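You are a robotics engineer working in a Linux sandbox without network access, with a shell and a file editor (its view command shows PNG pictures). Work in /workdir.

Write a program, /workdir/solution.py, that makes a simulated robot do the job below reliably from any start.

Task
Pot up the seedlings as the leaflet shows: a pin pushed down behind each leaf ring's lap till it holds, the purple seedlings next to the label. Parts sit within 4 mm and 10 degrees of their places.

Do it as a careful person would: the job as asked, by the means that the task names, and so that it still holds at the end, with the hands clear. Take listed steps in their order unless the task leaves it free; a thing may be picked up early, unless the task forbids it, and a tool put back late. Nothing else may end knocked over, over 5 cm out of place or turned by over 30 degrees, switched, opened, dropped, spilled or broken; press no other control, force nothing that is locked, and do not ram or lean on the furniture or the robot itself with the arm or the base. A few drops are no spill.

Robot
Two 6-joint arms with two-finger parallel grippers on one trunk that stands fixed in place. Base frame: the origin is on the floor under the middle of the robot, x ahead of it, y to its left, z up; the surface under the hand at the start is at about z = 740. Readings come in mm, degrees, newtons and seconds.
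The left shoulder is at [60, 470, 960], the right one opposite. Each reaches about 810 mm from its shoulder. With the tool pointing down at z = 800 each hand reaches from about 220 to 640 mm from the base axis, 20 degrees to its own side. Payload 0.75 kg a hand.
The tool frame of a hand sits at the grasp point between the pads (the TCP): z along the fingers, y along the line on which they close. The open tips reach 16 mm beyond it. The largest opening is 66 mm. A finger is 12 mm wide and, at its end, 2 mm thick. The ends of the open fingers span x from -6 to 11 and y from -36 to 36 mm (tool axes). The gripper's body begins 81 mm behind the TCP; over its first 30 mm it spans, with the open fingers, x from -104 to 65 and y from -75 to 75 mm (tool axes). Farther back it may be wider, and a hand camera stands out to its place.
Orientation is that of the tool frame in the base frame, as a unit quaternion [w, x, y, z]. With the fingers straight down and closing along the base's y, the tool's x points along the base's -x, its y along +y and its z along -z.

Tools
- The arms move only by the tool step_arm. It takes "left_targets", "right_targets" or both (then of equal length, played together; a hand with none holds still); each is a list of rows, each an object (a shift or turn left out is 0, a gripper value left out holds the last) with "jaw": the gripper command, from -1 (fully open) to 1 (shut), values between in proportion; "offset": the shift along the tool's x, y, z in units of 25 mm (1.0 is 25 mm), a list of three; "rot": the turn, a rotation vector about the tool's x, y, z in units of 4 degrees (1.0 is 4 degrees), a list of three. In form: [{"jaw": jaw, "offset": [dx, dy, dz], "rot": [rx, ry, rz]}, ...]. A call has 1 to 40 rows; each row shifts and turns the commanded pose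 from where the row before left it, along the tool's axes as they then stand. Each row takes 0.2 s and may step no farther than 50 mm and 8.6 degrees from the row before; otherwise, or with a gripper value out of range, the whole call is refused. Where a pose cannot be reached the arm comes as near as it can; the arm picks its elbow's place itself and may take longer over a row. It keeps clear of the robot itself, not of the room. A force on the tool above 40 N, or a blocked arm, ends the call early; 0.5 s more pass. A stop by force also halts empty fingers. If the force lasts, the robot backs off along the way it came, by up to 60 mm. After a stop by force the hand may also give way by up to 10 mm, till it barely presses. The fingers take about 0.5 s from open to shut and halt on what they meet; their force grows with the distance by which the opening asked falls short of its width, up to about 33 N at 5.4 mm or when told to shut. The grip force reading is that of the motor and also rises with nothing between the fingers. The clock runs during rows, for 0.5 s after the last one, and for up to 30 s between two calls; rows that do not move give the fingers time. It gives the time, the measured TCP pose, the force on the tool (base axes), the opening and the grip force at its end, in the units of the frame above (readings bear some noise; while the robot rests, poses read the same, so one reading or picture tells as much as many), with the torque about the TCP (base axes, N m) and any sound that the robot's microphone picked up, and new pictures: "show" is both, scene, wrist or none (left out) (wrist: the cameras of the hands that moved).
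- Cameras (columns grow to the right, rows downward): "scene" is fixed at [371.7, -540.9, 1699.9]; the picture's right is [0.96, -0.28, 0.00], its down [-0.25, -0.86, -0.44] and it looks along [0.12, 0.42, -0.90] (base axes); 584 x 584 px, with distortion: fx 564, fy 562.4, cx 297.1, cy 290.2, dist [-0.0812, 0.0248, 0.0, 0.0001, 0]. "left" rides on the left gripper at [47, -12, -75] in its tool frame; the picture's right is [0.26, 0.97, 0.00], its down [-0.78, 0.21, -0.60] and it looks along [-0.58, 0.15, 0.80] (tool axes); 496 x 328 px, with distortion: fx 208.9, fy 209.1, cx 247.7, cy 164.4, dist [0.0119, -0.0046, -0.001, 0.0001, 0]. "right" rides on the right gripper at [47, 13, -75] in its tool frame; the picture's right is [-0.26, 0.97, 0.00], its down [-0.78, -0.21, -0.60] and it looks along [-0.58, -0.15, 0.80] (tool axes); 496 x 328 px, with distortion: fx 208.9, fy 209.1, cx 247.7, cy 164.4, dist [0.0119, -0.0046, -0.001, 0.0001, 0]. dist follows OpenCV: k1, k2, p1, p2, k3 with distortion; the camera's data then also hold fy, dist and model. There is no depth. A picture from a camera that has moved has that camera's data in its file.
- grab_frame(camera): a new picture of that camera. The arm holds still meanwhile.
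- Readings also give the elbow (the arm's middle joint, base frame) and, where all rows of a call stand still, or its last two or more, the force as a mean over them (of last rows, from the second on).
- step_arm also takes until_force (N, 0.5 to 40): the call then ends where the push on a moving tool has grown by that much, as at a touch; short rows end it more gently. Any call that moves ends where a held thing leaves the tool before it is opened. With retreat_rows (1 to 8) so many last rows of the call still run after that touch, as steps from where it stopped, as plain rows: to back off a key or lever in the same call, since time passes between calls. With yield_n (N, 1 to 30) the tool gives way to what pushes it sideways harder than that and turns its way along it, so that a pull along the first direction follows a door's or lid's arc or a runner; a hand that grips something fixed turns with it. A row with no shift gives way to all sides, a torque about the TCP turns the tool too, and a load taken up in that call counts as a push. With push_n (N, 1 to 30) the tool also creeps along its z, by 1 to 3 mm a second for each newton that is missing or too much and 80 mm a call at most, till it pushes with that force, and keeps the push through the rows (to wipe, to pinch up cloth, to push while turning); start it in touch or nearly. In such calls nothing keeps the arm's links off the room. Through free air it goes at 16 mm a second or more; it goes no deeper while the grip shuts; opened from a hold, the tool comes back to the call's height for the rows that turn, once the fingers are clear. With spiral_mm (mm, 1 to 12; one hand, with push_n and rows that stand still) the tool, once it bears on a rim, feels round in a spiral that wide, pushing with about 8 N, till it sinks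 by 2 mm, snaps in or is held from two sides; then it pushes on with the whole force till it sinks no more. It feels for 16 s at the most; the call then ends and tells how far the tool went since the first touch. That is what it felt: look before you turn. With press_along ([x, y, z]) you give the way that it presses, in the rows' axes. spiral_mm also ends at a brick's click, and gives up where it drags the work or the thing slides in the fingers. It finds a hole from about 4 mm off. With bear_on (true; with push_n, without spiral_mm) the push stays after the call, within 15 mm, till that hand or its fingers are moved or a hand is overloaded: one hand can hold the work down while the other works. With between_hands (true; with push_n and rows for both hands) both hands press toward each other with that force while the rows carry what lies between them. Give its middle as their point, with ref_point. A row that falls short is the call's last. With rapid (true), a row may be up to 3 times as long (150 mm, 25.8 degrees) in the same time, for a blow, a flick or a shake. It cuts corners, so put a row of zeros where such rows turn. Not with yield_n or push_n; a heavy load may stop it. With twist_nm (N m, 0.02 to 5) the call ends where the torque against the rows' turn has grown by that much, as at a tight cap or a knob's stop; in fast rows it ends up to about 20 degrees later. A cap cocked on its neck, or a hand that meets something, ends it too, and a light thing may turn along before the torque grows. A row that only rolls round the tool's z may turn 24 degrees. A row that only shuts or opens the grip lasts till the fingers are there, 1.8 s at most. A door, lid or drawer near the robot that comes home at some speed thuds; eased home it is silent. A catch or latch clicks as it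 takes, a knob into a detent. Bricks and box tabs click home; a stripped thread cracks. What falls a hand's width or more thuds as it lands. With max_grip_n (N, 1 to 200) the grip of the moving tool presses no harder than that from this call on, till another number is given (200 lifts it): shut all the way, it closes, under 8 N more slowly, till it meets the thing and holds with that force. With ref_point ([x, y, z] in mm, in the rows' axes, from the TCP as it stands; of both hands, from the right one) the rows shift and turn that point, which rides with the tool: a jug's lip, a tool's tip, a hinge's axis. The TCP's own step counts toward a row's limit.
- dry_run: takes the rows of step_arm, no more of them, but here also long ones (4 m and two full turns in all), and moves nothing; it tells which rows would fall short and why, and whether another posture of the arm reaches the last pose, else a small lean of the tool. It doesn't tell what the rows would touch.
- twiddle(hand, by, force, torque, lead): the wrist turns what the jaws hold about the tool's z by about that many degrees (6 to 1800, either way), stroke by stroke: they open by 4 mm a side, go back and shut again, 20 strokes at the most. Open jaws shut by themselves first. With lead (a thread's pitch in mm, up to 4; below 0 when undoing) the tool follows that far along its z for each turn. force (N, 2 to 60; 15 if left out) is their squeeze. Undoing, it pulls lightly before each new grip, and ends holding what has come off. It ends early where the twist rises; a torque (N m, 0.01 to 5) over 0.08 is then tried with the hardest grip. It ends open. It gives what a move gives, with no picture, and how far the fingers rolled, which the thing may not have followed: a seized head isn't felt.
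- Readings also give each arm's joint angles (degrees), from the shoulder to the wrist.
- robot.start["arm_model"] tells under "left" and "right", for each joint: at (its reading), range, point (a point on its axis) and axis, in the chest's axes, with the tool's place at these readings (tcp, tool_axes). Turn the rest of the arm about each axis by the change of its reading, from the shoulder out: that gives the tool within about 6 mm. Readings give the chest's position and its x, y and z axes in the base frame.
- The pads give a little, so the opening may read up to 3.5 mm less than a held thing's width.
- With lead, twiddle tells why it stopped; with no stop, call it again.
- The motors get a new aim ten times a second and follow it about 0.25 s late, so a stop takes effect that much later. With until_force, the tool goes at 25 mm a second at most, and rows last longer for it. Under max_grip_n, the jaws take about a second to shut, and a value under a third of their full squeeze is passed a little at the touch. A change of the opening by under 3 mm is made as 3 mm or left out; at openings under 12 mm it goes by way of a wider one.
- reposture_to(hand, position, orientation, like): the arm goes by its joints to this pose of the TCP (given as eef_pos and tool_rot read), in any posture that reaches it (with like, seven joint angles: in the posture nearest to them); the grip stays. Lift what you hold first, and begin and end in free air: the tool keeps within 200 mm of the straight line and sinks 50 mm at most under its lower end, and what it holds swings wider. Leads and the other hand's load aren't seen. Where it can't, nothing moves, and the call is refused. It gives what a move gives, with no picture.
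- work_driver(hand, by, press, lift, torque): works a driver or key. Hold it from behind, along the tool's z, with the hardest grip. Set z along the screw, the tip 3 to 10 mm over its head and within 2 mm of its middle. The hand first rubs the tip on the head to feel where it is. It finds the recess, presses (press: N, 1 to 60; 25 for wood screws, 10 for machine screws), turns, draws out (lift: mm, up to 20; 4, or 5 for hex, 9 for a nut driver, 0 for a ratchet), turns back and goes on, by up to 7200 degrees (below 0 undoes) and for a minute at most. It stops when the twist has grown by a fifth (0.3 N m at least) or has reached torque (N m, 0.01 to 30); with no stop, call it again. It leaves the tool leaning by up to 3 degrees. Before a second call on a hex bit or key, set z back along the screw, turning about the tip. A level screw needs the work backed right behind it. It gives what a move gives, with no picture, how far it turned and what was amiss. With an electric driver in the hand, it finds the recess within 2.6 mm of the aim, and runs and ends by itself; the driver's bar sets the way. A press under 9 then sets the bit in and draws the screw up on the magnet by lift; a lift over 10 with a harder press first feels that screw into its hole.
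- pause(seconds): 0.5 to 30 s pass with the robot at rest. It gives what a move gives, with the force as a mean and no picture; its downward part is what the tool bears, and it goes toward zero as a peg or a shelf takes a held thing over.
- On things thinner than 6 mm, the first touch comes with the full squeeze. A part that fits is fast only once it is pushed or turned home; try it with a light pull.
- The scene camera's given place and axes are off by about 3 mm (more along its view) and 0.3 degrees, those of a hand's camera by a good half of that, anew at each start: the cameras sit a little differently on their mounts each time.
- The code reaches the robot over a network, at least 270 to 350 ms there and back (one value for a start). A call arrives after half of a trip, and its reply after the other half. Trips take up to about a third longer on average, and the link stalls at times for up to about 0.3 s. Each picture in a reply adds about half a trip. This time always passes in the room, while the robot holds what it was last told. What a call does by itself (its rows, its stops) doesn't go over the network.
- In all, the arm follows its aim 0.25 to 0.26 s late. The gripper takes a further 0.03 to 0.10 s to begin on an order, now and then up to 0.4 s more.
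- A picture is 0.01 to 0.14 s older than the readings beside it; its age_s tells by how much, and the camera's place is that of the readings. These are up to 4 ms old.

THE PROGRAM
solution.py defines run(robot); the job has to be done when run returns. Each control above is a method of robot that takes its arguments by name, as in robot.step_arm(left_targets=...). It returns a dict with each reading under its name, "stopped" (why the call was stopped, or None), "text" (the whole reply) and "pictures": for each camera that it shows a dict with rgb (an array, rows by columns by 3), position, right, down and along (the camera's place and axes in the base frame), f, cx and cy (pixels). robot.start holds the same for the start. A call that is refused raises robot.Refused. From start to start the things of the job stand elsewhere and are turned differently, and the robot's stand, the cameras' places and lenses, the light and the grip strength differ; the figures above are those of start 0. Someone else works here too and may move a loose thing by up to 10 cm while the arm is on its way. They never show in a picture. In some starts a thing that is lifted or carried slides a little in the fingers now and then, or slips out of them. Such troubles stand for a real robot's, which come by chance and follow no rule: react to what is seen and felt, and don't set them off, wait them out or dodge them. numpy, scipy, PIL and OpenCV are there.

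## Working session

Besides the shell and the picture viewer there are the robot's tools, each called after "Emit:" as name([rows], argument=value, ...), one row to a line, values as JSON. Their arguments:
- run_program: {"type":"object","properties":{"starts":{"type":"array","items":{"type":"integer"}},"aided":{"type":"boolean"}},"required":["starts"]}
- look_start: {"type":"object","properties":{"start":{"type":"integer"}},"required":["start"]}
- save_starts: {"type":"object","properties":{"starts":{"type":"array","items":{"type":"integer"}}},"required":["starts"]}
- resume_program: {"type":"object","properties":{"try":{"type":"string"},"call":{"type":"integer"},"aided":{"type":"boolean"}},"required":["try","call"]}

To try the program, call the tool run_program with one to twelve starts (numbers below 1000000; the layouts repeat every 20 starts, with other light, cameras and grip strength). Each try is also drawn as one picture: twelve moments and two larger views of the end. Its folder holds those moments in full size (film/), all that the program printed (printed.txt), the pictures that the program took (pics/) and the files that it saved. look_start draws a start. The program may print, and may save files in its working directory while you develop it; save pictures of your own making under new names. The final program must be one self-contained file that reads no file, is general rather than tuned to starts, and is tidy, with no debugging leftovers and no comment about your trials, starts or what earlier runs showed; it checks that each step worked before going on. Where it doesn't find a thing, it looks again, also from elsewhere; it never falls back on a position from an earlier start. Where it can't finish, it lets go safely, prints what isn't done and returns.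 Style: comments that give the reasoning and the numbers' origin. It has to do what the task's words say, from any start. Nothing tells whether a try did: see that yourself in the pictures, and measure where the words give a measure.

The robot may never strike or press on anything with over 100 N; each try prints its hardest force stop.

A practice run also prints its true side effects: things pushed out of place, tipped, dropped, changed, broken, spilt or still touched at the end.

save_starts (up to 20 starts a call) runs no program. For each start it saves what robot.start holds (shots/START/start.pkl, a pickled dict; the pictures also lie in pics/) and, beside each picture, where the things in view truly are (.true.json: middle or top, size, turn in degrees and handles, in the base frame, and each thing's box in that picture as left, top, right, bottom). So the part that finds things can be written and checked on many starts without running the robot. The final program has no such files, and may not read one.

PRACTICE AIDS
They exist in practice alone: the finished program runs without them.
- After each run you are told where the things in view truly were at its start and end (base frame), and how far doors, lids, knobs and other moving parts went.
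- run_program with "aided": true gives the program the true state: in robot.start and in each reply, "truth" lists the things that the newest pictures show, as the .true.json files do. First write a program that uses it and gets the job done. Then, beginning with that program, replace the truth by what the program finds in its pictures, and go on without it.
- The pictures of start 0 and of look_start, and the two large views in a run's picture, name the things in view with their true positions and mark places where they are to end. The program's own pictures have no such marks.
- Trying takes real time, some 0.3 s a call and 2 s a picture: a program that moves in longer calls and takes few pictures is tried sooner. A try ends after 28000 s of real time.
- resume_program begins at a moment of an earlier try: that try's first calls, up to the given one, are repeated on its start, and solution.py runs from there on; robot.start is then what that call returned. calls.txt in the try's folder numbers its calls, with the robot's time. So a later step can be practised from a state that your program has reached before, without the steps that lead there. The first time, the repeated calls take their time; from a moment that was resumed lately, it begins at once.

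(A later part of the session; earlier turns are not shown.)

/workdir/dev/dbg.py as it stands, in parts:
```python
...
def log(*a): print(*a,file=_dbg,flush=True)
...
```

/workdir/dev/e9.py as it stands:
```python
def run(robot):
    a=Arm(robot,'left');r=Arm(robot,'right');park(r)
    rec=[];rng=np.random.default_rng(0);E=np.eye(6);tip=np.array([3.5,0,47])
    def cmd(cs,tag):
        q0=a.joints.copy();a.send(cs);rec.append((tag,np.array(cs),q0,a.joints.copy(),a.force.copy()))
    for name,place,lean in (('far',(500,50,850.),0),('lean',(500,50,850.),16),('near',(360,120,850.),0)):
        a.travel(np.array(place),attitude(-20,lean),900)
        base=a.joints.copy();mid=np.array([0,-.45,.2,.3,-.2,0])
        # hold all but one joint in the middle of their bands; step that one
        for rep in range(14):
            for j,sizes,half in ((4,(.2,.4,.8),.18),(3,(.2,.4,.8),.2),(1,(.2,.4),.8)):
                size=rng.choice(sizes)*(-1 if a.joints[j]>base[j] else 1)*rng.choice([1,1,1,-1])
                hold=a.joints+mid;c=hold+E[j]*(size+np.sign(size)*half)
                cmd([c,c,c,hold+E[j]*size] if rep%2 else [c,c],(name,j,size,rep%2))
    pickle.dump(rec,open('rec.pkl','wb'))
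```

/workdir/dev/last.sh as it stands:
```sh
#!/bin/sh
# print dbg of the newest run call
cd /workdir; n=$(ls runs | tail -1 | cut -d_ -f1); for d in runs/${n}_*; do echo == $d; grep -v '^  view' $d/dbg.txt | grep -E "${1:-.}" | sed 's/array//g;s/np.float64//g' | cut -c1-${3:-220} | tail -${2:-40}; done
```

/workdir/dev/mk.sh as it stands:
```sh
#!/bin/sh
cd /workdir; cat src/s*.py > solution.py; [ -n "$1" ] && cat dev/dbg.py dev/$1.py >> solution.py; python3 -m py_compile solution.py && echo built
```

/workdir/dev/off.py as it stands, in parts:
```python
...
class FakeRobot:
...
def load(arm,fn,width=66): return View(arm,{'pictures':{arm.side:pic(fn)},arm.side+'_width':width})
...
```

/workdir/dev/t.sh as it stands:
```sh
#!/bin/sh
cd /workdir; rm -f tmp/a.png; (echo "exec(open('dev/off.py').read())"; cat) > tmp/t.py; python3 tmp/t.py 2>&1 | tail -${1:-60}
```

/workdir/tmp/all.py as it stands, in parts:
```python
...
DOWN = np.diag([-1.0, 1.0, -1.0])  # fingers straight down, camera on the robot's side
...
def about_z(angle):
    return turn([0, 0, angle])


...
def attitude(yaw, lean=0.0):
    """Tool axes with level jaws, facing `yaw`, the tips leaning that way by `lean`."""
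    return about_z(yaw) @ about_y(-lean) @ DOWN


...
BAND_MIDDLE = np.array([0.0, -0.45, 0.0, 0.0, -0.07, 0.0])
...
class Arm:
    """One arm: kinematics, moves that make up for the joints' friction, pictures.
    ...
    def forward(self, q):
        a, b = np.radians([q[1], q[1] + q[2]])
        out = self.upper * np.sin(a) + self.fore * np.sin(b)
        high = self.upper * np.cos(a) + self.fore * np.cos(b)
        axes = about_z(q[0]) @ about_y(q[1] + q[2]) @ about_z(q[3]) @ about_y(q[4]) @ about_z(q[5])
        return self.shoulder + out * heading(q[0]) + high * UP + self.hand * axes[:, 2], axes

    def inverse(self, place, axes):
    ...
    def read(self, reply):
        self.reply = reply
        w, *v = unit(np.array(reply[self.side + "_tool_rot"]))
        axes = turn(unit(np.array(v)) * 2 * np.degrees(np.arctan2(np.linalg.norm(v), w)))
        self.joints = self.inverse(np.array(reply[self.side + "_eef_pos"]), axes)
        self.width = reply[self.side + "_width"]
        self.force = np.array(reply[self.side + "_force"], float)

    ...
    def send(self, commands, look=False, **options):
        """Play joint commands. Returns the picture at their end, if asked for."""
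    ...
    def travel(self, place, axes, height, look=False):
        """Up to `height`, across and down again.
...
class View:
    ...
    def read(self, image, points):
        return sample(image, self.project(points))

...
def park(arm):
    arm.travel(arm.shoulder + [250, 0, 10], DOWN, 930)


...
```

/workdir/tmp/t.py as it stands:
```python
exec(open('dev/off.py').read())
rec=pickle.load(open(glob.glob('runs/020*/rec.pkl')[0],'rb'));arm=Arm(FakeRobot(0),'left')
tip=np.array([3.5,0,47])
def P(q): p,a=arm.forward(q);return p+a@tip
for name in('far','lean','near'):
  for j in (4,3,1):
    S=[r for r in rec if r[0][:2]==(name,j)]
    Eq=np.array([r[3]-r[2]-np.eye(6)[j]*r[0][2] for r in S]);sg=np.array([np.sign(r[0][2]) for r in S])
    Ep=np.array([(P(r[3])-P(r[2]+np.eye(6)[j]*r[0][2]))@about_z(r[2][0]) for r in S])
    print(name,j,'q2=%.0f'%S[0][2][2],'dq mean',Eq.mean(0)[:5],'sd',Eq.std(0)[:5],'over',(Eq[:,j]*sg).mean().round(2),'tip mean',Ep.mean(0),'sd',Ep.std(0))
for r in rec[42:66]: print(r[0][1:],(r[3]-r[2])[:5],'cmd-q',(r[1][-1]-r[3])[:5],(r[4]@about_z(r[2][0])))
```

```bash
cd /workdir; sed -i "s/('far',(500,50,850.),0),('lean',(500,50,850.),16)/('far',(465,70,840.),0),('lean',(500,50,840.),24)/" dev/e9.py; dev/mk.sh e9; cat > tmp/an.py <<'E'
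rec=pickle.load(open(sorted(glob.glob('runs/*/rec.pkl'))[-1],'rb'));arm=Arm(FakeRobot(0),'left')
tip=np.array([3.5,0,47])
def P(q): p,a=arm.forward(q);return p+a@tip
for name in('far','lean','near'):
  for j in (4,3,1):
    S=[r for r in rec if r[0][:2]==(name,j)]
    Eq=np.array([r[3]-r[2]-np.eye(6)[j]*r[0][2] for r in S]);sg=np.array([np.sign(r[0][2]) for r in S])
    Ep=np.array([(P(r[3])-P(r[2]+np.eye(6)[j]*r[0][2]))@about_z(r[2][0]) for r in S])
    print(name,j,'q2=%.0f'%S[0][2][2],'dq mean',Eq.mean(0)[:5],'sd',Eq.std(0)[:5],'over',(Eq[:,j]*sg).mean().round(2),'tip mean',Ep.mean(0),'sd',Ep.std(0))
for r in rec[42:66]: print(*r[0][1:],(r[3]-r[2])[:5],'cmd-q',(r[1][-1]-r[3])[:5],(r[4]@about_z(r[2][0])))
E
```

```text
built
```

Emit:
run_program(starts=[0], aided=true)

```text
start 0: the program ran to its end; ended at 203 s after 130 calls; force stops 0; side effects: none; picture: runs/021_start0/film.png
truly, at the start (base frame, mm): black potting tray middle [503.0, -23.0, 757.0], turned -97.0 degrees; rolled leaf ring middle [373.0, 390.0, 765.0], turned -78.0 degrees; green plug seedling middle [385.0, -238.0, 789.0], turned -86.0 degrees; rolled leaf ring middle [369.0, 315.0, 765.0], turned -133.0 degrees; green plug seedling middle [505.0, -309.0, 789.0], turned -86.0 degrees; rolled leaf ring middle [457.0, 384.0, 765.0], turned -33.0 degrees; green plug seedling middle [397.0, -397.0, 789.0], turned -86.0 degrees; rolled leaf ring middle [452.0, 308.0, 765.0], turned -88.0 degrees; purple plug seedling middle [499.0, -229.0, 789.0], turned -86.0 degrees; rolled leaf ring middle [539.0, 382.0, 765.0], turned -113.0 degrees; purple plug seedling middle [391.0, -317.0, 789.0], turned -86.0 degrees; rolled leaf ring middle [535.0, 302.0, 765.0],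 turned -58.0 degrees; purple plug seedling middle [516.0, -404.0, 789.0], turned 121.0 degrees; yellow row label middle [594.0, -282.0, 789.0], turned -86.0 degrees; parts board middle [475.0, -311.0, 754.0], turned -86.0 degrees; seed cloth middle [677.0, -500.0, 764.0], its own corners [[578.0, -481.0, 754.0], [652.0, -509.0, 741.0], [769.0, -518.0, 741.0], [669.0, -460.0, 778.0]], 14% lying open
truly, at the end (base frame, mm): black potting tray middle [503.0, -23.0, 757.0], turned -97.0 degrees; rolled leaf ring middle [373.0, 390.0, 765.0], turned -78.0 degrees; green plug seedling middle [385.0, -238.0, 789.0], turned -86.0 degrees; rolled leaf ring middle [369.0, 315.0, 765.0], turned -133.0 degrees; green plug seedling middle [505.0, -309.0, 789.0], turned -86.0 degrees; rolled leaf ring middle [457.0, 384.0, 765.0], turned -33.0 degrees; green plug seedling middle [397.0, -397.0, 789.0], turned -86.0 degrees; purple plug seedling middle [499.0, -229.0, 789.0], turned -86.0 degrees; rolled leaf ring middle [539.0, 382.0, 765.0], turned -113.0 degrees; purple plug seedling middle [391.0, -317.0, 789.0], turned -86.0 degrees; rolled leaf ring middle [535.0, 302.0, 765.0], turned -58.0 degrees; purple plug seedling middle [516.0, -404.0, 789.0], turned 121.0 degrees; yellow row label middle [594.0, -282.0, 789.0], turned -86.0 degrees; parts board middle [489.0, 314.0, 786.0], turned -93.0 degrees; parts board middle [475.0, -311.0, 754.0], turned -86.0 degrees; seed cloth middle [677.0, -500.0, 764.0], its own corners [[578.0, -481.0, 754.0], [652.0, -509.0, 741.0], [769.0, -518.0, 741.0], [669.0, -460.0, 778.0]], 14% lying open
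```

```bash
cd /workdir; dev/t.sh 70 < tmp/an.py
```

```text
far 4 q2=37 dq mean [-0.    0.01  0.11 -0.12 -0.11] sd [0.03 0.09 0.23 0.13 0.36] over 0.15 tip mean [-0.12 -0.56 -0.6 ] sd [1.16 0.54 1.06]
far 3 q2=36 dq mean [ 0.   -0.03 -0.03 -0.1   0.03] sd [0.03 0.12 0.17 0.17 0.21] over 0.04 tip mean [ 0.13 -0.39  0.45] sd [0.76 0.59 0.93]
far 1 q2=36 dq mean [ 0.    0.08  0.1  -0.12 -0.14] sd [0.03 0.21 0.11 0.08 0.25] over -0.16 tip mean [-0.15 -0.45 -1.27] sd [0.96 0.24 1.93]
lean 4 q2=55 dq mean [ 0.01 -0.01  0.09 -0.12 -0.02] sd [0.03 0.05 0.19 0.17 0.27] over 0.1 tip mean [-0.46 -0.27 -0.46] sd [1.27 0.44 0.95]
lean 3 q2=56 dq mean [ 0.    0.01  0.02 -0.19 -0.11] sd [0.03 0.04 0.11 0.21 0.14] over -0.0 tip mean [ 0.22 -0.63 -0.21] sd [0.44 0.65 0.46]
lean 1 q2=56 dq mean [-0.01  0.08  0.07 -0.06  0.12] sd [0.03 0.2  0.18 0.19 0.27] over -0.12 tip mean [-1.1  -0.24 -1.43] sd [1.1  0.48 1.76]
near 4 q2=79 dq mean [-0.    0.01  0.1  -0.01 -0.3 ] sd [0.04 0.05 0.16 0.18 0.19] over 0.04 tip mean [ 0.59 -0.08 -0.43] sd [0.74 0.46 0.58]
near 3 q2=79 dq mean [-0.01 -0.01  0.09 -0.03 -0.25] sd [0.03 0.04 0.09 0.23 0.2 ] over 0.03 tip mean [ 0.47 -0.17 -0.24] sd [0.6  0.77 0.34]
near 1 q2=79 dq mean [ 0.01 -0.3   0.13  0.   -0.25] sd [0.03 0.18 0.11 0.11 0.19] over 0.09 tip mean [0.93 0.09 1.95] sd [0.86 0.39 1.39]
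4 0.8 0 [ 0.03 -0.08  0.29 -0.2   0.62] cmd-q [-0.03 -0.37 -0.09  0.5   0.16] [ 1.7  -0.07 -1.1 ]
3 0.4 0 [-0.03  0.05 -0.06  0.5  -0.11] cmd-q [ 0.03 -0.5   0.26  0.4  -0.09] [11.04 -0.1  -0.3 ]
1 0.4 0 [ 0.02  0.43  0.18 -0.28  0.06] cmd-q [-0.02  0.32  0.02  0.58 -0.26] [-9.61 -0.41  0.9 ]
4 0.2 1 [-0.02 -0.07  0.15  0.01  0.43] cmd-q [ 0.02 -0.38  0.05  0.29 -0.43] [-0.01  0.14 -0.6 ]
3 -0.2 1 [ 0.02  0.07 -0.08 -0.6  -0.11] cmd-q [-0.02 -0.52  0.28  0.7  -0.09] [ 3.85 -0.68 -2.  ]
1 -0.4 1 [-0.04 -0.12 -0.05 -0.38  0.06] cmd-q [ 0.04 -0.73  0.25  0.68 -0.26] [ 3.24  0.28 -1.7 ]
4 -0.2 0 [ 0.02 -0.03  0.1   0.09 -0.66] cmd-q [-0.02 -0.42  0.1   0.21  0.08] [ 9.73  0.84 -1.  ]
3 -0.4 0 [ 0.02 -0.01  0.06 -0.49 -0.24] cmd-q [-0.02 -0.44  0.14  0.19  0.04] [ 5.46 -0.26 -0.5 ]
1 0.2 0 [-0.03  0.04  0.06  0.14 -0.17] cmd-q [ 0.03  0.51  0.14  0.16 -0.03] [1.82 0.5  2.5 ]
4 0.2 1 [-0.02 -0.    0.63  0.03 -0.05] cmd-q [ 0.02 -0.45 -0.43  0.27  0.05] [-2.67 -0.4  -1.9 ]
3 -0.8 1 [ 0.01 -0.   -0.   -0.89  0.01] cmd-q [-0.01 -0.45  0.2   0.39 -0.21] [ 5.14  0.72 -2.  ]
1 -0.2 1 [ 0.01 -0.18 -0.12 -0.06  0.29] cmd-q [-0.01 -0.47  0.32  0.36 -0.49] [ 3.88  0.24 -0.6 ]
4 -0.8 0 [ 0.06 -0.09  0.19 -0.28 -1.28] cmd-q [-0.06 -0.36  0.01  0.58  0.1 ] [8.45 1.07 0.5 ]
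3 0.4 0 [-0.06  0.08 -0.17  0.64  0.06] cmd-q [ 0.06 -0.53  0.37  0.26 -0.26] [ 7.59 -0.32 -1.  ]
1 -0.4 0 [ 0.02 -0.19  0.21 -0.12  0.24] cmd-q [-0.02 -1.46 -0.01  0.42 -0.44] [ 1.03  0.82 -5.8 ]
4 -0.8 1 [-0.05  0.08 -0.15  0.13 -0.69] cmd-q [ 0.05 -0.53  0.35  0.17 -0.31] [-2.48 -0.03 -0.8 ]
3 0.8 1 [ 0.08  0.   -0.07  0.68 -0.02] cmd-q [-0.08 -0.45  0.27  0.42 -0.18] [ 3.95  0.31 -1.  ]
1 0.4 1 [-0.01  0.36  0.07 -0.04  0.47] cmd-q [ 0.01 -0.41  0.13  0.34 -0.67] [-8.62 -0.36  0.1 ]
4 0.4 0 [ 0.02  0.02 -0.07 -0.32  0.63] cmd-q [-0.02 -0.47  0.27  0.62 -0.25] [-0.65  0.33 -1.3 ]
3 0.8 0 [-0.03 -0.02  0.04  0.78 -0.07] cmd-q [ 0.03 -0.43  0.16  0.52 -0.13] [ 5.52 -0.05 -0.7 ]
1 -0.4 0 [-0.02 -0.2  -0.12 -0.04  0.5 ] cmd-q [ 0.02 -1.45  0.32  0.34 -0.7 ] [ 4.29  0.68 -5.8 ]
4 0.4 1 [ 0.03 -0.04  0.13 -0.07  0.81] cmd-q [-0.03 -0.41  0.07  0.37 -0.61] [-7.97 -0.7  -0.2 ]
3 0.8 1 [-0.04  0.05 -0.11  0.39  0.19] cmd-q [ 0.04 -0.5   0.31  0.71 -0.39] [ 0.47 -0.97 -1.2 ]
1 -0.4 1 [ 0.04 -0.1  -0.02 -0.26 -0.21] cmd-q [-0.04 -0.75  0.22  0.56  0.01] [ 7.96 -0.79 -1.5 ]
```

```bash
cd /workdir; cat > dev/e9.py <<'E'
def run(robot):
    a=Arm(robot,'left');r=Arm(robot,'right');park(r)
    def survey(tag):
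        for place,facing in (((440,130,850.),-100),((440,130,850.),-40),((440,130,850.),20),((380,420,850.),0),((300,300,950.),-30)):
            a.travel(np.array(place),attitude(facing,0),900);base=a.joints.copy();L=[]
            for s in (1,-1,1,-1,1,-1):
                c0=a.command.copy();c=base+s*np.array([1,1.6,1.2,1,1,1.]);a.send([c0+(c-c0)*k/3 for k in(1,2,3,3)]);L.append(a.command-a.joints)
            L=np.array(L);log(tag,place,facing,'mid',L.mean(0),'half',(L[::2]-L[1::2]).mean(0)/2)
    survey('first')
    p=np.array([350,300,980.]);rep=robot.reposture_to(hand='left',position=p.tolist(),orientation=[0,0,1,0]);log(rep['text'][:400])
    a.read(rep);a.command=a.inverse(p,DOWN);log(a.command-a.joints);a.middle=BAND_MIDDLE.copy()
    survey('reposture')
    a.travel(p,DOWN,900)
    try: a.send([a.command+[0,2,0,0,0,0]],until_force=0.5)
    except Trouble as e: log(e)
    log(a.reply['text'][:300]);a.middle=BAND_MIDDLE.copy()
    survey('stop')
E
dev/mk.sh e9
```

```text
built
```

Emit:
run_program(starts=[0,12], aided=true)

```text
start 0: the program ran to its end; ended at 234 s after 109 calls; force stops 0; side effects: none; picture: runs/022_start0/film.png
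truly, at the start (base frame, mm): black potting tray middle [503.0, -23.0, 757.0], turned -97.0 degrees; rolled leaf ring middle [373.0, 390.0, 765.0], turned -78.0 degrees; green plug seedling middle [385.0, -238.0, 789.0], turned -86.0 degrees; rolled leaf ring middle [369.0, 315.0, 765.0], turned -133.0 degrees; green plug seedling middle [505.0, -309.0, 789.0], turned -86.0 degrees; rolled leaf ring middle [457.0, 384.0, 765.0], turned -33.0 degrees; green plug seedling middle [397.0, -397.0, 789.0], turned -86.0 degrees; rolled leaf ring middle [452.0, 308.0, 765.0], turned -88.0 degrees; purple plug seedling middle [499.0, -229.0, 789.0], turned -86.0 degrees; rolled leaf ring middle [539.0, 382.0, 765.0], turned -113.0 degrees; purple plug seedling middle [391.0, -317.0, 789.0], turned -86.0 degrees; rolled leaf ring middle [535.0, 302.0, 765.0], turned -58.0 degrees; purple plug seedling middle [516.0, -404.0, 789.0], turned 121.0 degrees; yellow row label middle [594.0, -282.0, 789.0], turned -86.0 degrees; parts board middle [475.0, -311.0, 754.0], turned -86.0 degrees; seed cloth middle [677.0, -500.0, 764.0], its own corners [[578.0, -481.0, 754.0], [652.0, -509.0, 741.0], [769.0, -518.0, 741.0], [669.0, -460.0, 778.0]], 14% lying open
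truly, at the end (base frame, mm): black potting tray middle [503.0, -23.0, 757.0], turned -97.0 degrees; rolled leaf ring middle [373.0, 390.0, 765.0], turned -78.0 degrees; green plug seedling middle [385.0, -238.0, 789.0], turned -86.0 degrees; rolled leaf ring middle [369.0, 315.0, 765.0], turned -133.0 degrees; green plug seedling middle [505.0, -309.0, 789.0], turned -86.0 degrees; rolled leaf ring middle [457.0, 384.0, 765.0], turned -33.0 degrees; green plug seedling middle [397.0, -397.0, 789.0], turned -86.0 degrees; rolled leaf ring middle [452.0, 308.0, 765.0], turned -88.0 degrees; purple plug seedling middle [499.0, -229.0, 789.0], turned -86.0 degrees; rolled leaf ring middle [539.0, 382.0, 765.0], turned -113.0 degrees; purple plug seedling middle [391.0, -317.0, 789.0], turned -86.0 degrees; rolled leaf ring middle [535.0, 302.0, 765.0], turned -58.0 degrees; purple plug seedling middle [516.0, -404.0, 789.0], turned 121.0 degrees; yellow row label middle [594.0, -282.0, 789.0], turned -86.0 degrees; parts board middle [489.0, 314.0, 786.0], turned -93.0 degrees; parts board middle [475.0, -311.0, 754.0], turned -86.0 degrees

start 12: the program ran to its end; ended at 232 s after 109 calls; force stops 0; side effects: none; picture: runs/022_start12/film.png
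truly, at the start (base frame, mm): black potting tray middle [480.0, 97.0, 757.0], turned -74.0 degrees; rolled leaf ring middle [366.0, 470.0, 765.0], turned -74.0 degrees; green plug seedling middle [386.0, -106.0, 789.0], turned 162.0 degrees; rolled leaf ring middle [368.0, 394.0, 765.0], turned -129.0 degrees; green plug seedling middle [507.0, -204.0, 789.0], turned -94.0 degrees; rolled leaf ring middle [451.0, 469.0, 765.0], turned -29.0 degrees; green plug seedling middle [386.0, -275.0, 789.0], turned -94.0 degrees; rolled leaf ring middle [450.0, 393.0, 765.0], turned -84.0 degrees; purple plug seedling middle [513.0, -124.0, 789.0], turned -94.0 degrees; rolled leaf ring middle [532.0, 473.0, 765.0], turned -109.0 degrees; purple plug seedling middle [392.0, -196.0, 789.0], turned -94.0 degrees; rolled leaf ring middle [533.0, 392.0, 765.0], turned -54.0 degrees; purple plug seedling middle [501.0, -284.0, 789.0], turned -94.0 degrees; yellow row label middle [599.0, -191.0, 789.0], turned -94.0 degrees; palm rib pin middle [371.0, 315.0, 768.0], turned -179.0 degrees; palm rib pin middle [415.0, 315.0, 768.0], turned -179.0 degrees
truly, at the end (base frame, mm): black potting tray middle [480.0, 97.0, 757.0], turned -74.0 degrees; rolled leaf ring middle [366.0, 470.0, 765.0], turned -74.0 degrees; green plug seedling middle [386.0, -106.0, 789.0], turned 162.0 degrees; rolled leaf ring middle [368.0, 394.0, 765.0], turned -129.0 degrees; green plug seedling middle [507.0, -204.0, 789.0], turned -94.0 degrees; rolled leaf ring middle [451.0, 469.0, 765.0], turned -29.0 degrees; green plug seedling middle [386.0, -275.0, 789.0], turned -94.0 degrees; rolled leaf ring middle [450.0, 393.0, 765.0], turned -84.0 degrees; purple plug seedling middle [513.0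, -124.0, 789.0], turned -94.0 degrees; rolled leaf ring middle [532.0, 473.0, 765.0], turned -109.0 degrees; purple plug seedling middle [392.0, -196.0, 789.0], turned -94.0 degrees; rolled leaf ring middle [533.0, 392.0, 765.0], turned -54.0 degrees; purple plug seedling middle [501.0, -284.0, 789.0], turned -94.0 degrees; yellow row label middle [599.0, -191.0, 789.0], turned -94.0 degrees; palm rib pin middle [371.0, 315.0, 768.0], turned -179.0 degrees; palm rib pin middle [415.0, 315.0, 768.0], turned -179.0 degrees
```

```bash
cd /workdir; dev/last.sh 'mid|^\[|stop|went|pos' 60 200
```

```text
== runs/022_start0
first (440, 130, 850.0) -100 mid [ 0.06 -0.2  -0.13  0.56  0.   -0.14] half [0.27 0.75 0.46 0.08 0.02 0.35]
first (440, 130, 850.0) -40 mid [-0.03 -0.3  -0.11  0.56 -0.16 -0.3 ] half [0.24 0.74 0.38 0.06 0.09 0.3 ]
first (440, 130, 850.0) 20 mid [ 0.05 -0.33 -0.04  0.54 -0.16 -0.26] half [0.14 0.78 0.37 0.23 0.06 0.03]
first (380, 420, 850.0) 0 mid [-0.04 -0.02 -0.39  1.57  0.07 -1.06] half [0.28 0.54 0.42 0.15 0.11 0.19]
first (300, 300, 950.0) -30 mid [-0.16  0.39 -0.41  0.56  0.1  -0.31] half [0.17 0.35 0.45 0.17 0.06 0.  ]
left_eef_pos: [345.4, 301.4, 973.7]
right_eef_pos: [309.1, -470.0, 973.5]
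[ 0.03 -0.23 -1.    0.29  0.06 -0.74]
reposture (440, 130, 850.0) -100 mid [-0.04 -1.23 -0.56 -0.   -0.   -0.19] half [0.23 0.92 0.18 0.09 0.21 0.32]
reposture (440, 130, 850.0) -40 mid [-0.07 -1.18 -0.64  0.05  0.01 -0.29] half [0.16 0.86 0.33 0.08 0.14 0.21]
reposture (440, 130, 850.0) 20 mid [-0.01 -1.07 -0.76 -0.02  0.05 -0.22] half [0.18 0.81 0.46 0.16 0.08 0.21]
reposture (380, 420, 850.0) 0 mid [-0.04 -0.73 -0.34 -0.05 -0.08 -0.08] half [0.2  0.48 0.45 0.22 0.12 0.19]
reposture (300, 300, 950.0) -30 mid [-0.1  -0.66 -0.4  -0.05 -0.08 -0.05] half [0.18 0.44 0.52 0.1  0.03 0.19]
 STOP left stopped in row 1 (left hand): the force on the tool changed by as much as was asked; the c [350.9 298.  976.7] 66.0 0.0
the left arm stopped: stopped in row 1 (left hand): the force on the tool changed by as much as was asked; the commanded pose now lies on the row's line, as far along as the tool got
left_eef_pos: [350.9, 298.0, 976.7]
right_eef_pos
stop (440, 130, 850.0) -100 mid [-0.38 -0.89  1.33 -0.47 -0.67  0.18] half [0.18 0.81 0.32 0.24 0.12 0.16]
stop (440, 130, 850.0) -40 mid [-0.49 -0.62  0.94 -0.27 -0.54  0.16] half [0.2  0.85 0.17 0.24 0.18 0.17]
stop (440, 130, 850.0) 20 mid [-0.41 -0.83  1.25 -0.3  -0.66  0.05] half [0.16 0.8  0.33 0.16 0.08 0.28]
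stop (380, 420, 850.0) 0 mid [-0.13 -0.05  0.31  0.8   0.12 -0.28] half [0.24 0.48 0.36 0.15 0.09 0.04]
stop (300, 300, 950.0) -30 mid [-0.17 -0.1   0.38 -0.14  0.35  0.28] half [ 0.26  0.45  0.54  0.15 -0.01  0.25]
== runs/022_start12
first (440, 130, 850.0) -100 mid [-0.05 -0.36 -0.01  0.05 -0.11 -0.08] half [0.24 0.79 0.39 0.26 0.08 0.23]
first (440, 130, 850.0) -40 mid [-0.1  -0.41  0.1   0.17 -0.26 -0.08] half [0.3  0.82 0.34 0.14 0.1  0.35]
first (440, 130, 850.0) 20 mid [-0.02 -0.39 -0.02  0.02 -0.01  0.14] half [0.23 0.82 0.39 0.27 0.12 0.19]
first (380, 420, 850.0) 0 mid [ 0.01 -0.07 -0.2   0.98  0.09 -0.58] half [0.41 0.6  0.28 0.06 0.32 0.32]
first (300, 300, 950.0) -30 mid [ 0.1   0.25 -0.31  0.12  0.16  0.03] half [0.29 0.38 0.51 0.2  0.06 0.19]
left_eef_pos: [344.6, 300.5, 973.2]
right_eef_pos: [309.2, -468.2, 972.0]
[ 0.25 -0.31 -1.    0.25 -0.01 -0.51]
reposture (440, 130, 850.0) -100 mid [-0.06 -1.08 -0.71  0.04  0.01 -0.06] half [0.3  0.79 0.41 0.09 0.13 0.35]
reposture (440, 130, 850.0) -40 mid [ 0.02 -1.04 -0.78 -0.01  0.06  0.07] half [0.24 0.77 0.46 0.22 0.03 0.28]
reposture (440, 130, 850.0) 20 mid [-0.01 -1.13 -0.5   0.11 -0.23 -0.  ] half [0.28 0.78 0.46 0.17 0.06 0.26]
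reposture (380, 420, 850.0) 0 mid [-0.03 -0.54 -0.43 -0.01 -0.25  0.11] half [0.36 0.56 0.38 0.04 0.13 0.29]
reposture (300, 300, 950.0) -30 mid [ 0.03 -0.4  -0.5  -0.03 -0.27  0.06] half [0.37 0.49 0.44 0.06 0.1  0.27]
 STOP left stopped in row 1 (left hand): the force on the tool changed by as much as was asked; the c [351.5 299.8 970.4] 65.9 0.1
the left arm stopped: stopped in row 1 (left hand): the force on the tool changed by as much as was asked; the commanded pose now lies on the row's line, as far along as the tool got
left_eef_pos: [351.5, 299.8, 970.4]
stop (440, 130, 850.0) -100 mid [-0.39 -0.57  1.47 -0.63 -0.81  0.36] half [0.23 0.95 0.12 0.22 0.3  0.34]
stop (440, 130, 850.0) -40 mid [-0.39 -0.48  1.42 -0.57 -0.83  0.36] half [ 0.23  0.71  0.44  0.23 -0.01  0.27]
stop (440, 130, 850.0) 20 mid [-0.42 -0.44  1.38 -0.53 -0.8   0.28] half [0.25 0.83 0.29 0.21 0.11 0.22]
stop (380, 420, 850.0) 0 mid [-0.14  0.42  0.46  0.92 -0.11 -0.13] half [0.38 0.52 0.39 0.2  0.11 0.21]
stop (300, 300, 950.0) -30 mid [-0.19  0.45  0.41 -0.28  0.17  0.55] half [0.32 0.48 0.42 0.16 0.15 0.25]
```

```bash
cd /workdir && ls && wc -l src/*.py dev/*.py && cat src/s1_base.py src/s2_arm.py
```

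```text
__pycache__
dev
pics
runs
shots
solution.py
src
start0
tmp
  124 src/s1_base.py
  252 src/s2_arm.py
  264 src/s3_view.py
  128 src/s4_tray.py
   65 src/s5_ring.py
   50 src/s6_pin.py
  171 src/s8_job.py
   70 src/s9a_rings.py
   30 src/s9b_pins.py
   64 dev/dbg.py
   22 dev/e1.py
   28 dev/e10.py
   18 dev/e2.py
   21 dev/e3.py
   32 dev/e4.py
   19 dev/e5.py
   29 dev/e6.py
   14 dev/e7.py
   43 dev/e8.py
   17 dev/e9.py
   57 dev/kin.py
   41 dev/lib0.py
   16 dev/mont.py
   55 dev/off.py
   14 dev/plot.py
   63 dev/vis0.py
 1707 total
import itertools
import re

import cv2
import numpy as np
from scipy.ndimage import map_coordinates, maximum_filter
from scipy.optimize import least_squares

# ---------------------------------------------------------------------------
# Small geometry helpers. Lengths are in mm and angles in degrees throughout.
# ---------------------------------------------------------------------------
UP = np.array([0.0, 0.0, 1.0])
DOWN = np.diag([-1.0, 1.0, -1.0])  # fingers straight down, camera on the robot's side


class Trouble(Exception):
    """A step did not work out; the text says what was seen or felt."""


def turn(vector):
    """Rotation matrix of a rotation vector."""
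    return cv2.Rodrigues(np.radians(np.asarray(vector, float)))[0]


def turn_of(matrix):
    """Rotation vector of a rotation matrix."""
    return np.degrees(cv2.Rodrigues(np.ascontiguousarray(matrix))[0].ravel())


def about_z(angle):
    return turn([0, 0, angle])


def about_y(angle):
    return turn([0, angle, 0])


def wrap(angle, period=360.0):
    return (angle + period / 2) % period - period / 2


def unit(v):
    return v / (np.linalg.norm(v, axis=-1, keepdims=True) + 1e-12)


def bearing(v):
    return np.degrees(np.arctan2(v[1], v[0]))


def heading(angle):
    return about_z(angle)[:, 0]


def at(xy, z):
    return np.array([xy[0], xy[1], z], float)


def apart(a, b):
    """Distance as seen from above."""
    return float(np.hypot(a[0] - b[0], a[1] - b[1]))


def tilt_of(axis):
    return float(np.degrees(np.arccos(np.clip(unit(axis)[2], -1, 1))))


def attitude(yaw, lean=0.0):
    """Tool axes with level jaws, facing `yaw`, the tips leaning that way by `lean`."""
    return about_z(yaw) @ about_y(-lean) @ DOWN


def placed(points, pose):
    """Points of a thing's own frame in the base frame; pose is (x, y, yaw)."""
    return np.asarray(points, float) @ about_z(pose[2]).T + at(pose, 0)


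def line(a, b, count):
    """Points on a line, without its ends (corners blur in a picture)."""
    return np.linspace(np.asarray(a, float), np.asarray(b, float), count + 2)[1:-1]


def circle(centre, radius, count=48):
    a = np.linspace(0, 2 * np.pi, count, endpoint=False)
    return np.asarray(centre, float) + radius * np.c_[np.cos(a), np.sin(a), 0 * a]


class Body:
    """Where a thing is: the origin and axes of its own frame, in the base frame."""

    def __init__(self, place, axes):
        self.place, self.axes = np.asarray(place, float), axes

    def point(self, points):
        return self.place + np.asarray(points, float) @ self.axes.T

    def moved(self, values):
        """Shifted by three values and turned about its origin by three more."""
        return Body(self.place + values[:3], turn([values[3], values[4], 0]) @ about_z(values[5]) @ self.axes)

    def in_hand(self, view):
        """The same body in the frame of the hand that took the picture."""
        return Body(view.to_tool(self.place), view.tool_axes.T @ self.axes)

    def carried(self, view):
        """A body that is given in the hand's frame, in the base frame."""
        return Body(view.from_tool(self.place), view.tool_axes @ self.axes)

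    def raised(self, by):
        return Body(self.place + by * UP, self.axes)

    def hand_pose(self, held):
        """Where the hand is when the thing that it holds as `held` is here."""
        axes = self.axes @ held.axes.T
        return self.place - axes @ held.place, axes

    @property
    def yaw(self):
        return bearing(self.axes[:, 0])

    @property
    def tilt(self):
        return tilt_of(self.axes[:, 2])


# ---------------------------------------------------------------------------
# The arms
# ---------------------------------------------------------------------------
OPEN = 66.0  # largest opening
TIP = np.array([4.0, 0.0, 15.0])  # middle of the fingers' ends in the tool frame

# Friction leaves each joint (base, shoulder, elbow, forearm, wrist, roll) short of its
# command. First values for the middle and half width of that band, from small test
# steps; both are refined from the readings while the arm works.
BAND_MIDDLE = np.array([0.0, -0.45, 0.0, 0.0, -0.07, 0.0])
BAND_HALF = np.array([0.27, 0.75, 0.6, 0.25, 0.18, 0.25])
SMALLEST_STEP = np.array([0.04, 0.04, 0.08, 0.04, 0.03, 0.1])  # under 0.5 mm at the tool
EASY_REACH = 580.0  # of the wrist from the shoulder, with the elbow still bent by 30 degrees


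def eased(rows):
    """Shares of a way for each row, slower at both ends."""
    t = np.linspace(0, 1, int(1.2 * rows) + 2)[1:]
    return t - np.sin(2 * np.pi * t) / (4 * np.pi)


class Arm:
    """One arm: kinematics, moves that make up for the joints' friction, pictures.

    Poses given to and returned by its methods are true ones: the motors' readings
    corrected by `error` (an offset for each joint and a shift), which `calibrate`
    finds from pictures of the tray.
    """

    def __init__(self, robot, side):
        self.robot, self.side = robot, side
        model = robot.start["arm_model"][side]
        points = np.array(model["point"])
        self.shoulder = points[1] + robot.start["chest position"]
        self.upper = np.linalg.norm(points[3] - points[1])
        self.fore = np.linalg.norm(points[5] - points[3])
        self.hand = np.linalg.norm(model["tcp"] - points[5])
        self.error = np.zeros(9)
        self.middle, self.half = BAND_MIDDLE.copy(), BAND_HALF.copy()
        self.way = np.zeros(6)  # the side of its band on which each joint rests
        self.opening, self.lost_at = OPEN, None
        self.read(robot.start)
        self.command = self.joints.copy()
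        picture, (place, axes) = robot.start["pictures"][side], self.forward(self.joints)
        self.mount_axes = axes.T @ camera_axes(picture)
        self.mount = axes.T @ (picture["position"] - place)

    # -- kinematics: a base turn, two links and a wrist whose three axes meet --

    def forward(self, q):
        a, b = np.radians([q[1], q[1] + q[2]])
        out = self.upper * np.sin(a) + self.fore * np.sin(b)
        high = self.upper * np.cos(a) + self.fore * np.cos(b)
        axes = about_z(q[0]) @ about_y(q[1] + q[2]) @ about_z(q[3]) @ about_y(q[4]) @ about_z(q[5])
        return self.shoulder + out * heading(q[0]) + high * UP + self.hand * axes[:, 2], axes

    def inverse(self, place, axes):
        wrist = place - self.hand * axes[:, 2] - self.shoulder
        cosine = (wrist @ wrist - self.upper ** 2 - self.fore ** 2) / (2 * self.upper * self.fore)
        bend = np.arccos(np.clip(cosine, -1, 1))
        lift = np.arctan2(np.hypot(*wrist[:2]), wrist[2]) - np.arctan2(
            self.fore * np.sin(bend), self.upper + self.fore * np.cos(bend))
        m = (about_z(bearing(wrist)) @ about_y(np.degrees(lift + bend))).T @ axes
        return np.r_[bearing(wrist), np.degrees([
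            lift, bend, np.arctan2(m[1, 2], m[0, 2]), np.arccos(np.clip(m[2, 2], -1, 1)),
            np.arctan2(m[2, 1], -m[2, 0])])]

    def slack(self, place, axes):
        """Degrees left before the arm is too stretched, folded or twisted to work well.

        The shoulder ends at 81 degrees from upright and the roll at 175; a straight
        elbow or wrist is singular.
        """
        q = self.joints_for(place, axes)
        return min(77 - q[1], (q[2] - 24) / 2, 150 - q[2], (q[4] - 18) / 2, 118 - q[4],
                   (75 - abs(q[3])) / 2, (165 - abs(q[5])) / 2)

    # -- readings --

    def read(self, reply):
        self.reply = reply
        w, *v = unit(np.array(reply[self.side + "_tool_rot"]))
        axes = turn(unit(np.array(v)) * 2 * np.degrees(np.arctan2(np.linalg.norm(v), w)))
        self.joints = self.inverse(np.array(reply[self.side + "_eef_pos"]), axes)
        self.width = reply[self.side + "_width"]
        self.force = np.array(reply[self.side + "_force"], float)

    def pose_at(self, joints, error=None):
        error = self.error if error is None else error
        place, axes = self.forward(joints + error[:6])
        return place + error[6:], axes

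    def joints_for(self, place, axes):
        return self.inverse(place - self.error[6:], axes) - self.error[:6]

    @property
    def place(self):
        return self.pose_at(self.joints)[0]

    @property
    def axes(self):
        return self.pose_at(self.joints)[1]

    def point(self, in_tool):
        return self.place + self.axes @ in_tool

    # -- moving --

    def rows_for(self, commands):
        """Rows of step_arm for joint commands, and for each row the number of commands before it."""
        rows, done, (place, axes) = [], [], self.forward(self.command)
        jaw = float(np.clip(1 - 2 * self.opening / OPEN, -1, 1))
        for index, q in enumerate(commands):
            next_place, next_axes = self.forward(q)
            shift, spin = next_place - place, turn_of(axes.T @ next_axes)
            parts = int(max(np.linalg.norm(shift) / 48, np.linalg.norm(spin) / 8.3)) + 1
            for _ in range(parts):
                rows.append({"jaw": jaw, "offset": (axes.T @ shift / parts / 25).tolist(),
                             "rot": (spin / parts / 4).tolist()})
                done.append(index)
                axes = axes @ turn(spin / parts)
            place, axes = next_place, next_axes
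        return rows, done

    def send(self, commands, look=False, **options):
        """Play joint commands. Returns the picture at their end, if asked for."""
        while len(commands):
            rows, done = self.rows_for(commands)
            count = len(commands) if len(rows) <= 40 else done[40]
            shown = {"show": "wrist"} if look and count == len(commands) else {}
            targets = [row for row, index in zip(rows, done) if index < count]
            self.read(self.robot.step_arm(**{self.side + "_targets": targets}, **shown, **options))
            self.command, stopped = np.array(commands[count - 1], float), self.reply["stopped"]
            if stopped or "out of reach" in self.reply["text"]:
                # The rest of the rows was dropped, and the arm is now told to stay where it is.
                self.command = self.joints.copy()
                if "left the tool" not in (stopped or ""):
                    self.way = np.zeros(6)
                    raise Trouble(f"the {self.side} arm stopped: {stopped or 'out of reach'}")
                # A light grip on something soft sets this stop off, too. So the place is noted,
                # the move goes on, and the next picture tells whether the thing is gone.
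                self.lost_at = self.place
                row = re.search(r"row (\d+)", stopped)
                count = min(done[int(row.group(1)) - 1] if row else count, len(commands) - 1)
            commands = commands[count:]
        return View(self) if look else None

    def follow(self, path, look=False, free=True):
        """Lead the joints along a path, each command set ahead by the joint's friction.

        Unless the hand may bear on something (`free` false), the lag that is left at the
        end teaches where the band lies.
        """
        commands, command, last = [], self.command.copy(), self.joints.copy()
        start, was = self.joints.copy(), self.way.copy()
        for q in path:
            moves = np.abs(q - last) > SMALLEST_STEP
            self.way = np.where(moves, np.sign(q - last), self.way)
            last = np.where(moves, q, last)
            command = np.where(moves, q + self.middle + self.way * self.half, command)
            commands.append(command)
        view = self.send(commands + [command] * (2 if look else 1), look)
        if free:
            short = np.clip(last - self.joints, -0.5, 0.5) * (last != start)
            reversed_ = (self.way * was < 0) & (np.abs(last - start) < 5)
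            self.middle += short * np.where(reversed_, 0.35, 0.7)
            self.half = np.clip(self.half + 0.3 * short * self.way * reversed_,
                                0.5 * BAND_HALF, 2.5 * BAND_HALF)
        return view

    def straight(self, start, end, step):
        """Joint angles along a straight line between two poses, at about `step` mm a row."""
        spin = turn_of(end[1] @ start[1].T)
        rows = max(np.linalg.norm(end[0] - start[0]) / step, np.linalg.norm(spin) / min(5.0, step / 2))
        return [self.joints_for(start[0] + s * (end[0] - start[0]), turn(s * spin) @ start[1]) for s in eased(rows)]

    def move(self, place, axes=None, step=15.0, look=False, free=True):
        end = place, self.axes if axes is None else axes
        return self.follow(self.straight((self.place, self.axes), end, step), look, free)

    def within_reach(self, place, axes):
        """The place, drawn toward the shoulder as far as the arm needs it."""
        back = unit(at(self.shoulder - place, 0))
        return next((place + d * back for d in range(0, 300, 4) if self.joints_for(place + d * back, axes)[2] > 20), place)

    def travel(self, place, axes, height, look=False):
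        """Up to `height`, across and down again.

        Across it goes joint by joint, which never winds the wrist past its stop and bows
        upward, not downward.
        """
        stops = [(self.place, self.axes)]
        for p, a in stops[0], (place, axes):
            stops.append((self.within_reach(at(p, max(height, p[2])), a), a))
        first, last = (self.joints_for(*stop) for stop in stops[1:])
        rows = max(np.linalg.norm(stops[2][0] - stops[1][0]) / 30, np.abs(last - first).max() / 6)
        return self.follow(self.straight(*stops[:2], 20) + [first + s * (last - first) for s in eased(rows)]
                           + self.straight(stops[2], (place, axes), 15), look)

    def lean_for(self, points, facing):
        """The least lean with which the tool reaches points near the table, facing that way."""
        offset = (np.asarray(points) - self.shoulder)[..., :2]
        along = offset @ heading(facing)[:2]
        room = along ** 2 - (offset ** 2).sum(-1) + EASY_REACH ** 2
        needed = np.where(room > 0, along - np.sqrt(np.abs(room)), np.inf)
        return np.degrees(np.arcsin(np.clip(needed / self.hand, 0, 1)))

    def facing(self, point):
        return bearing(point - self.shoulder)

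    def jacobian(self, in_tool):
        """Shift of a point of the tool per degree of each joint."""
        def where(q):
            place, axes = self.pose_at(q)
            return place + axes @ in_tool
        return np.array([(where(self.joints + d) - where(self.joints)) / 0.01 for d in np.eye(6) * 0.01]).T

    def nudge(self, shift, in_tool, look=False, free=True):
        """Shift a point of the tool by a millimetre or two.

        The big joints stick and slip in steps of 1 to 2 mm, the wrist's in steps of a
        third of that. So the wrist does all sideways work and the shoulder the height.
        """
        used, rows = ([1, 3, 4], 3) if abs(shift[2]) > 0.6 else ([3, 4], 2)
        change = np.zeros(6)
        change[used] = np.linalg.solve(self.jacobian(in_tool)[:rows, used], shift[:rows])
        return self.follow([self.joints + change / 2, self.joints + change], look, free)

    def trim(self, in_tool, target, within=0.7):
        """Take out what friction has left of a move, going by the readings."""
        for _ in range(4):
            miss = target - self.point(in_tool)
            if np.linalg.norm(miss * [1, 1, 0.5]) < within:
                break
            if np.linalg.norm(miss) < 6:
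                self.nudge(miss, in_tool)
            else:
                self.move(self.place + miss, step=3.0)

    def bring(self, in_tool, target, axes, within=0.7, step=10.0):
        """Bring a point of the tool to a target."""
        self.move(target - axes @ in_tool, axes, step)
        self.trim(in_tool, target, within)

    def jaws(self, opening, force=200, rows=4, look=False):
        self.opening = opening
        return self.send([self.command] * rows, look, max_grip_n=force)

    def look(self):
        return self.send([self.command], look=True)
```

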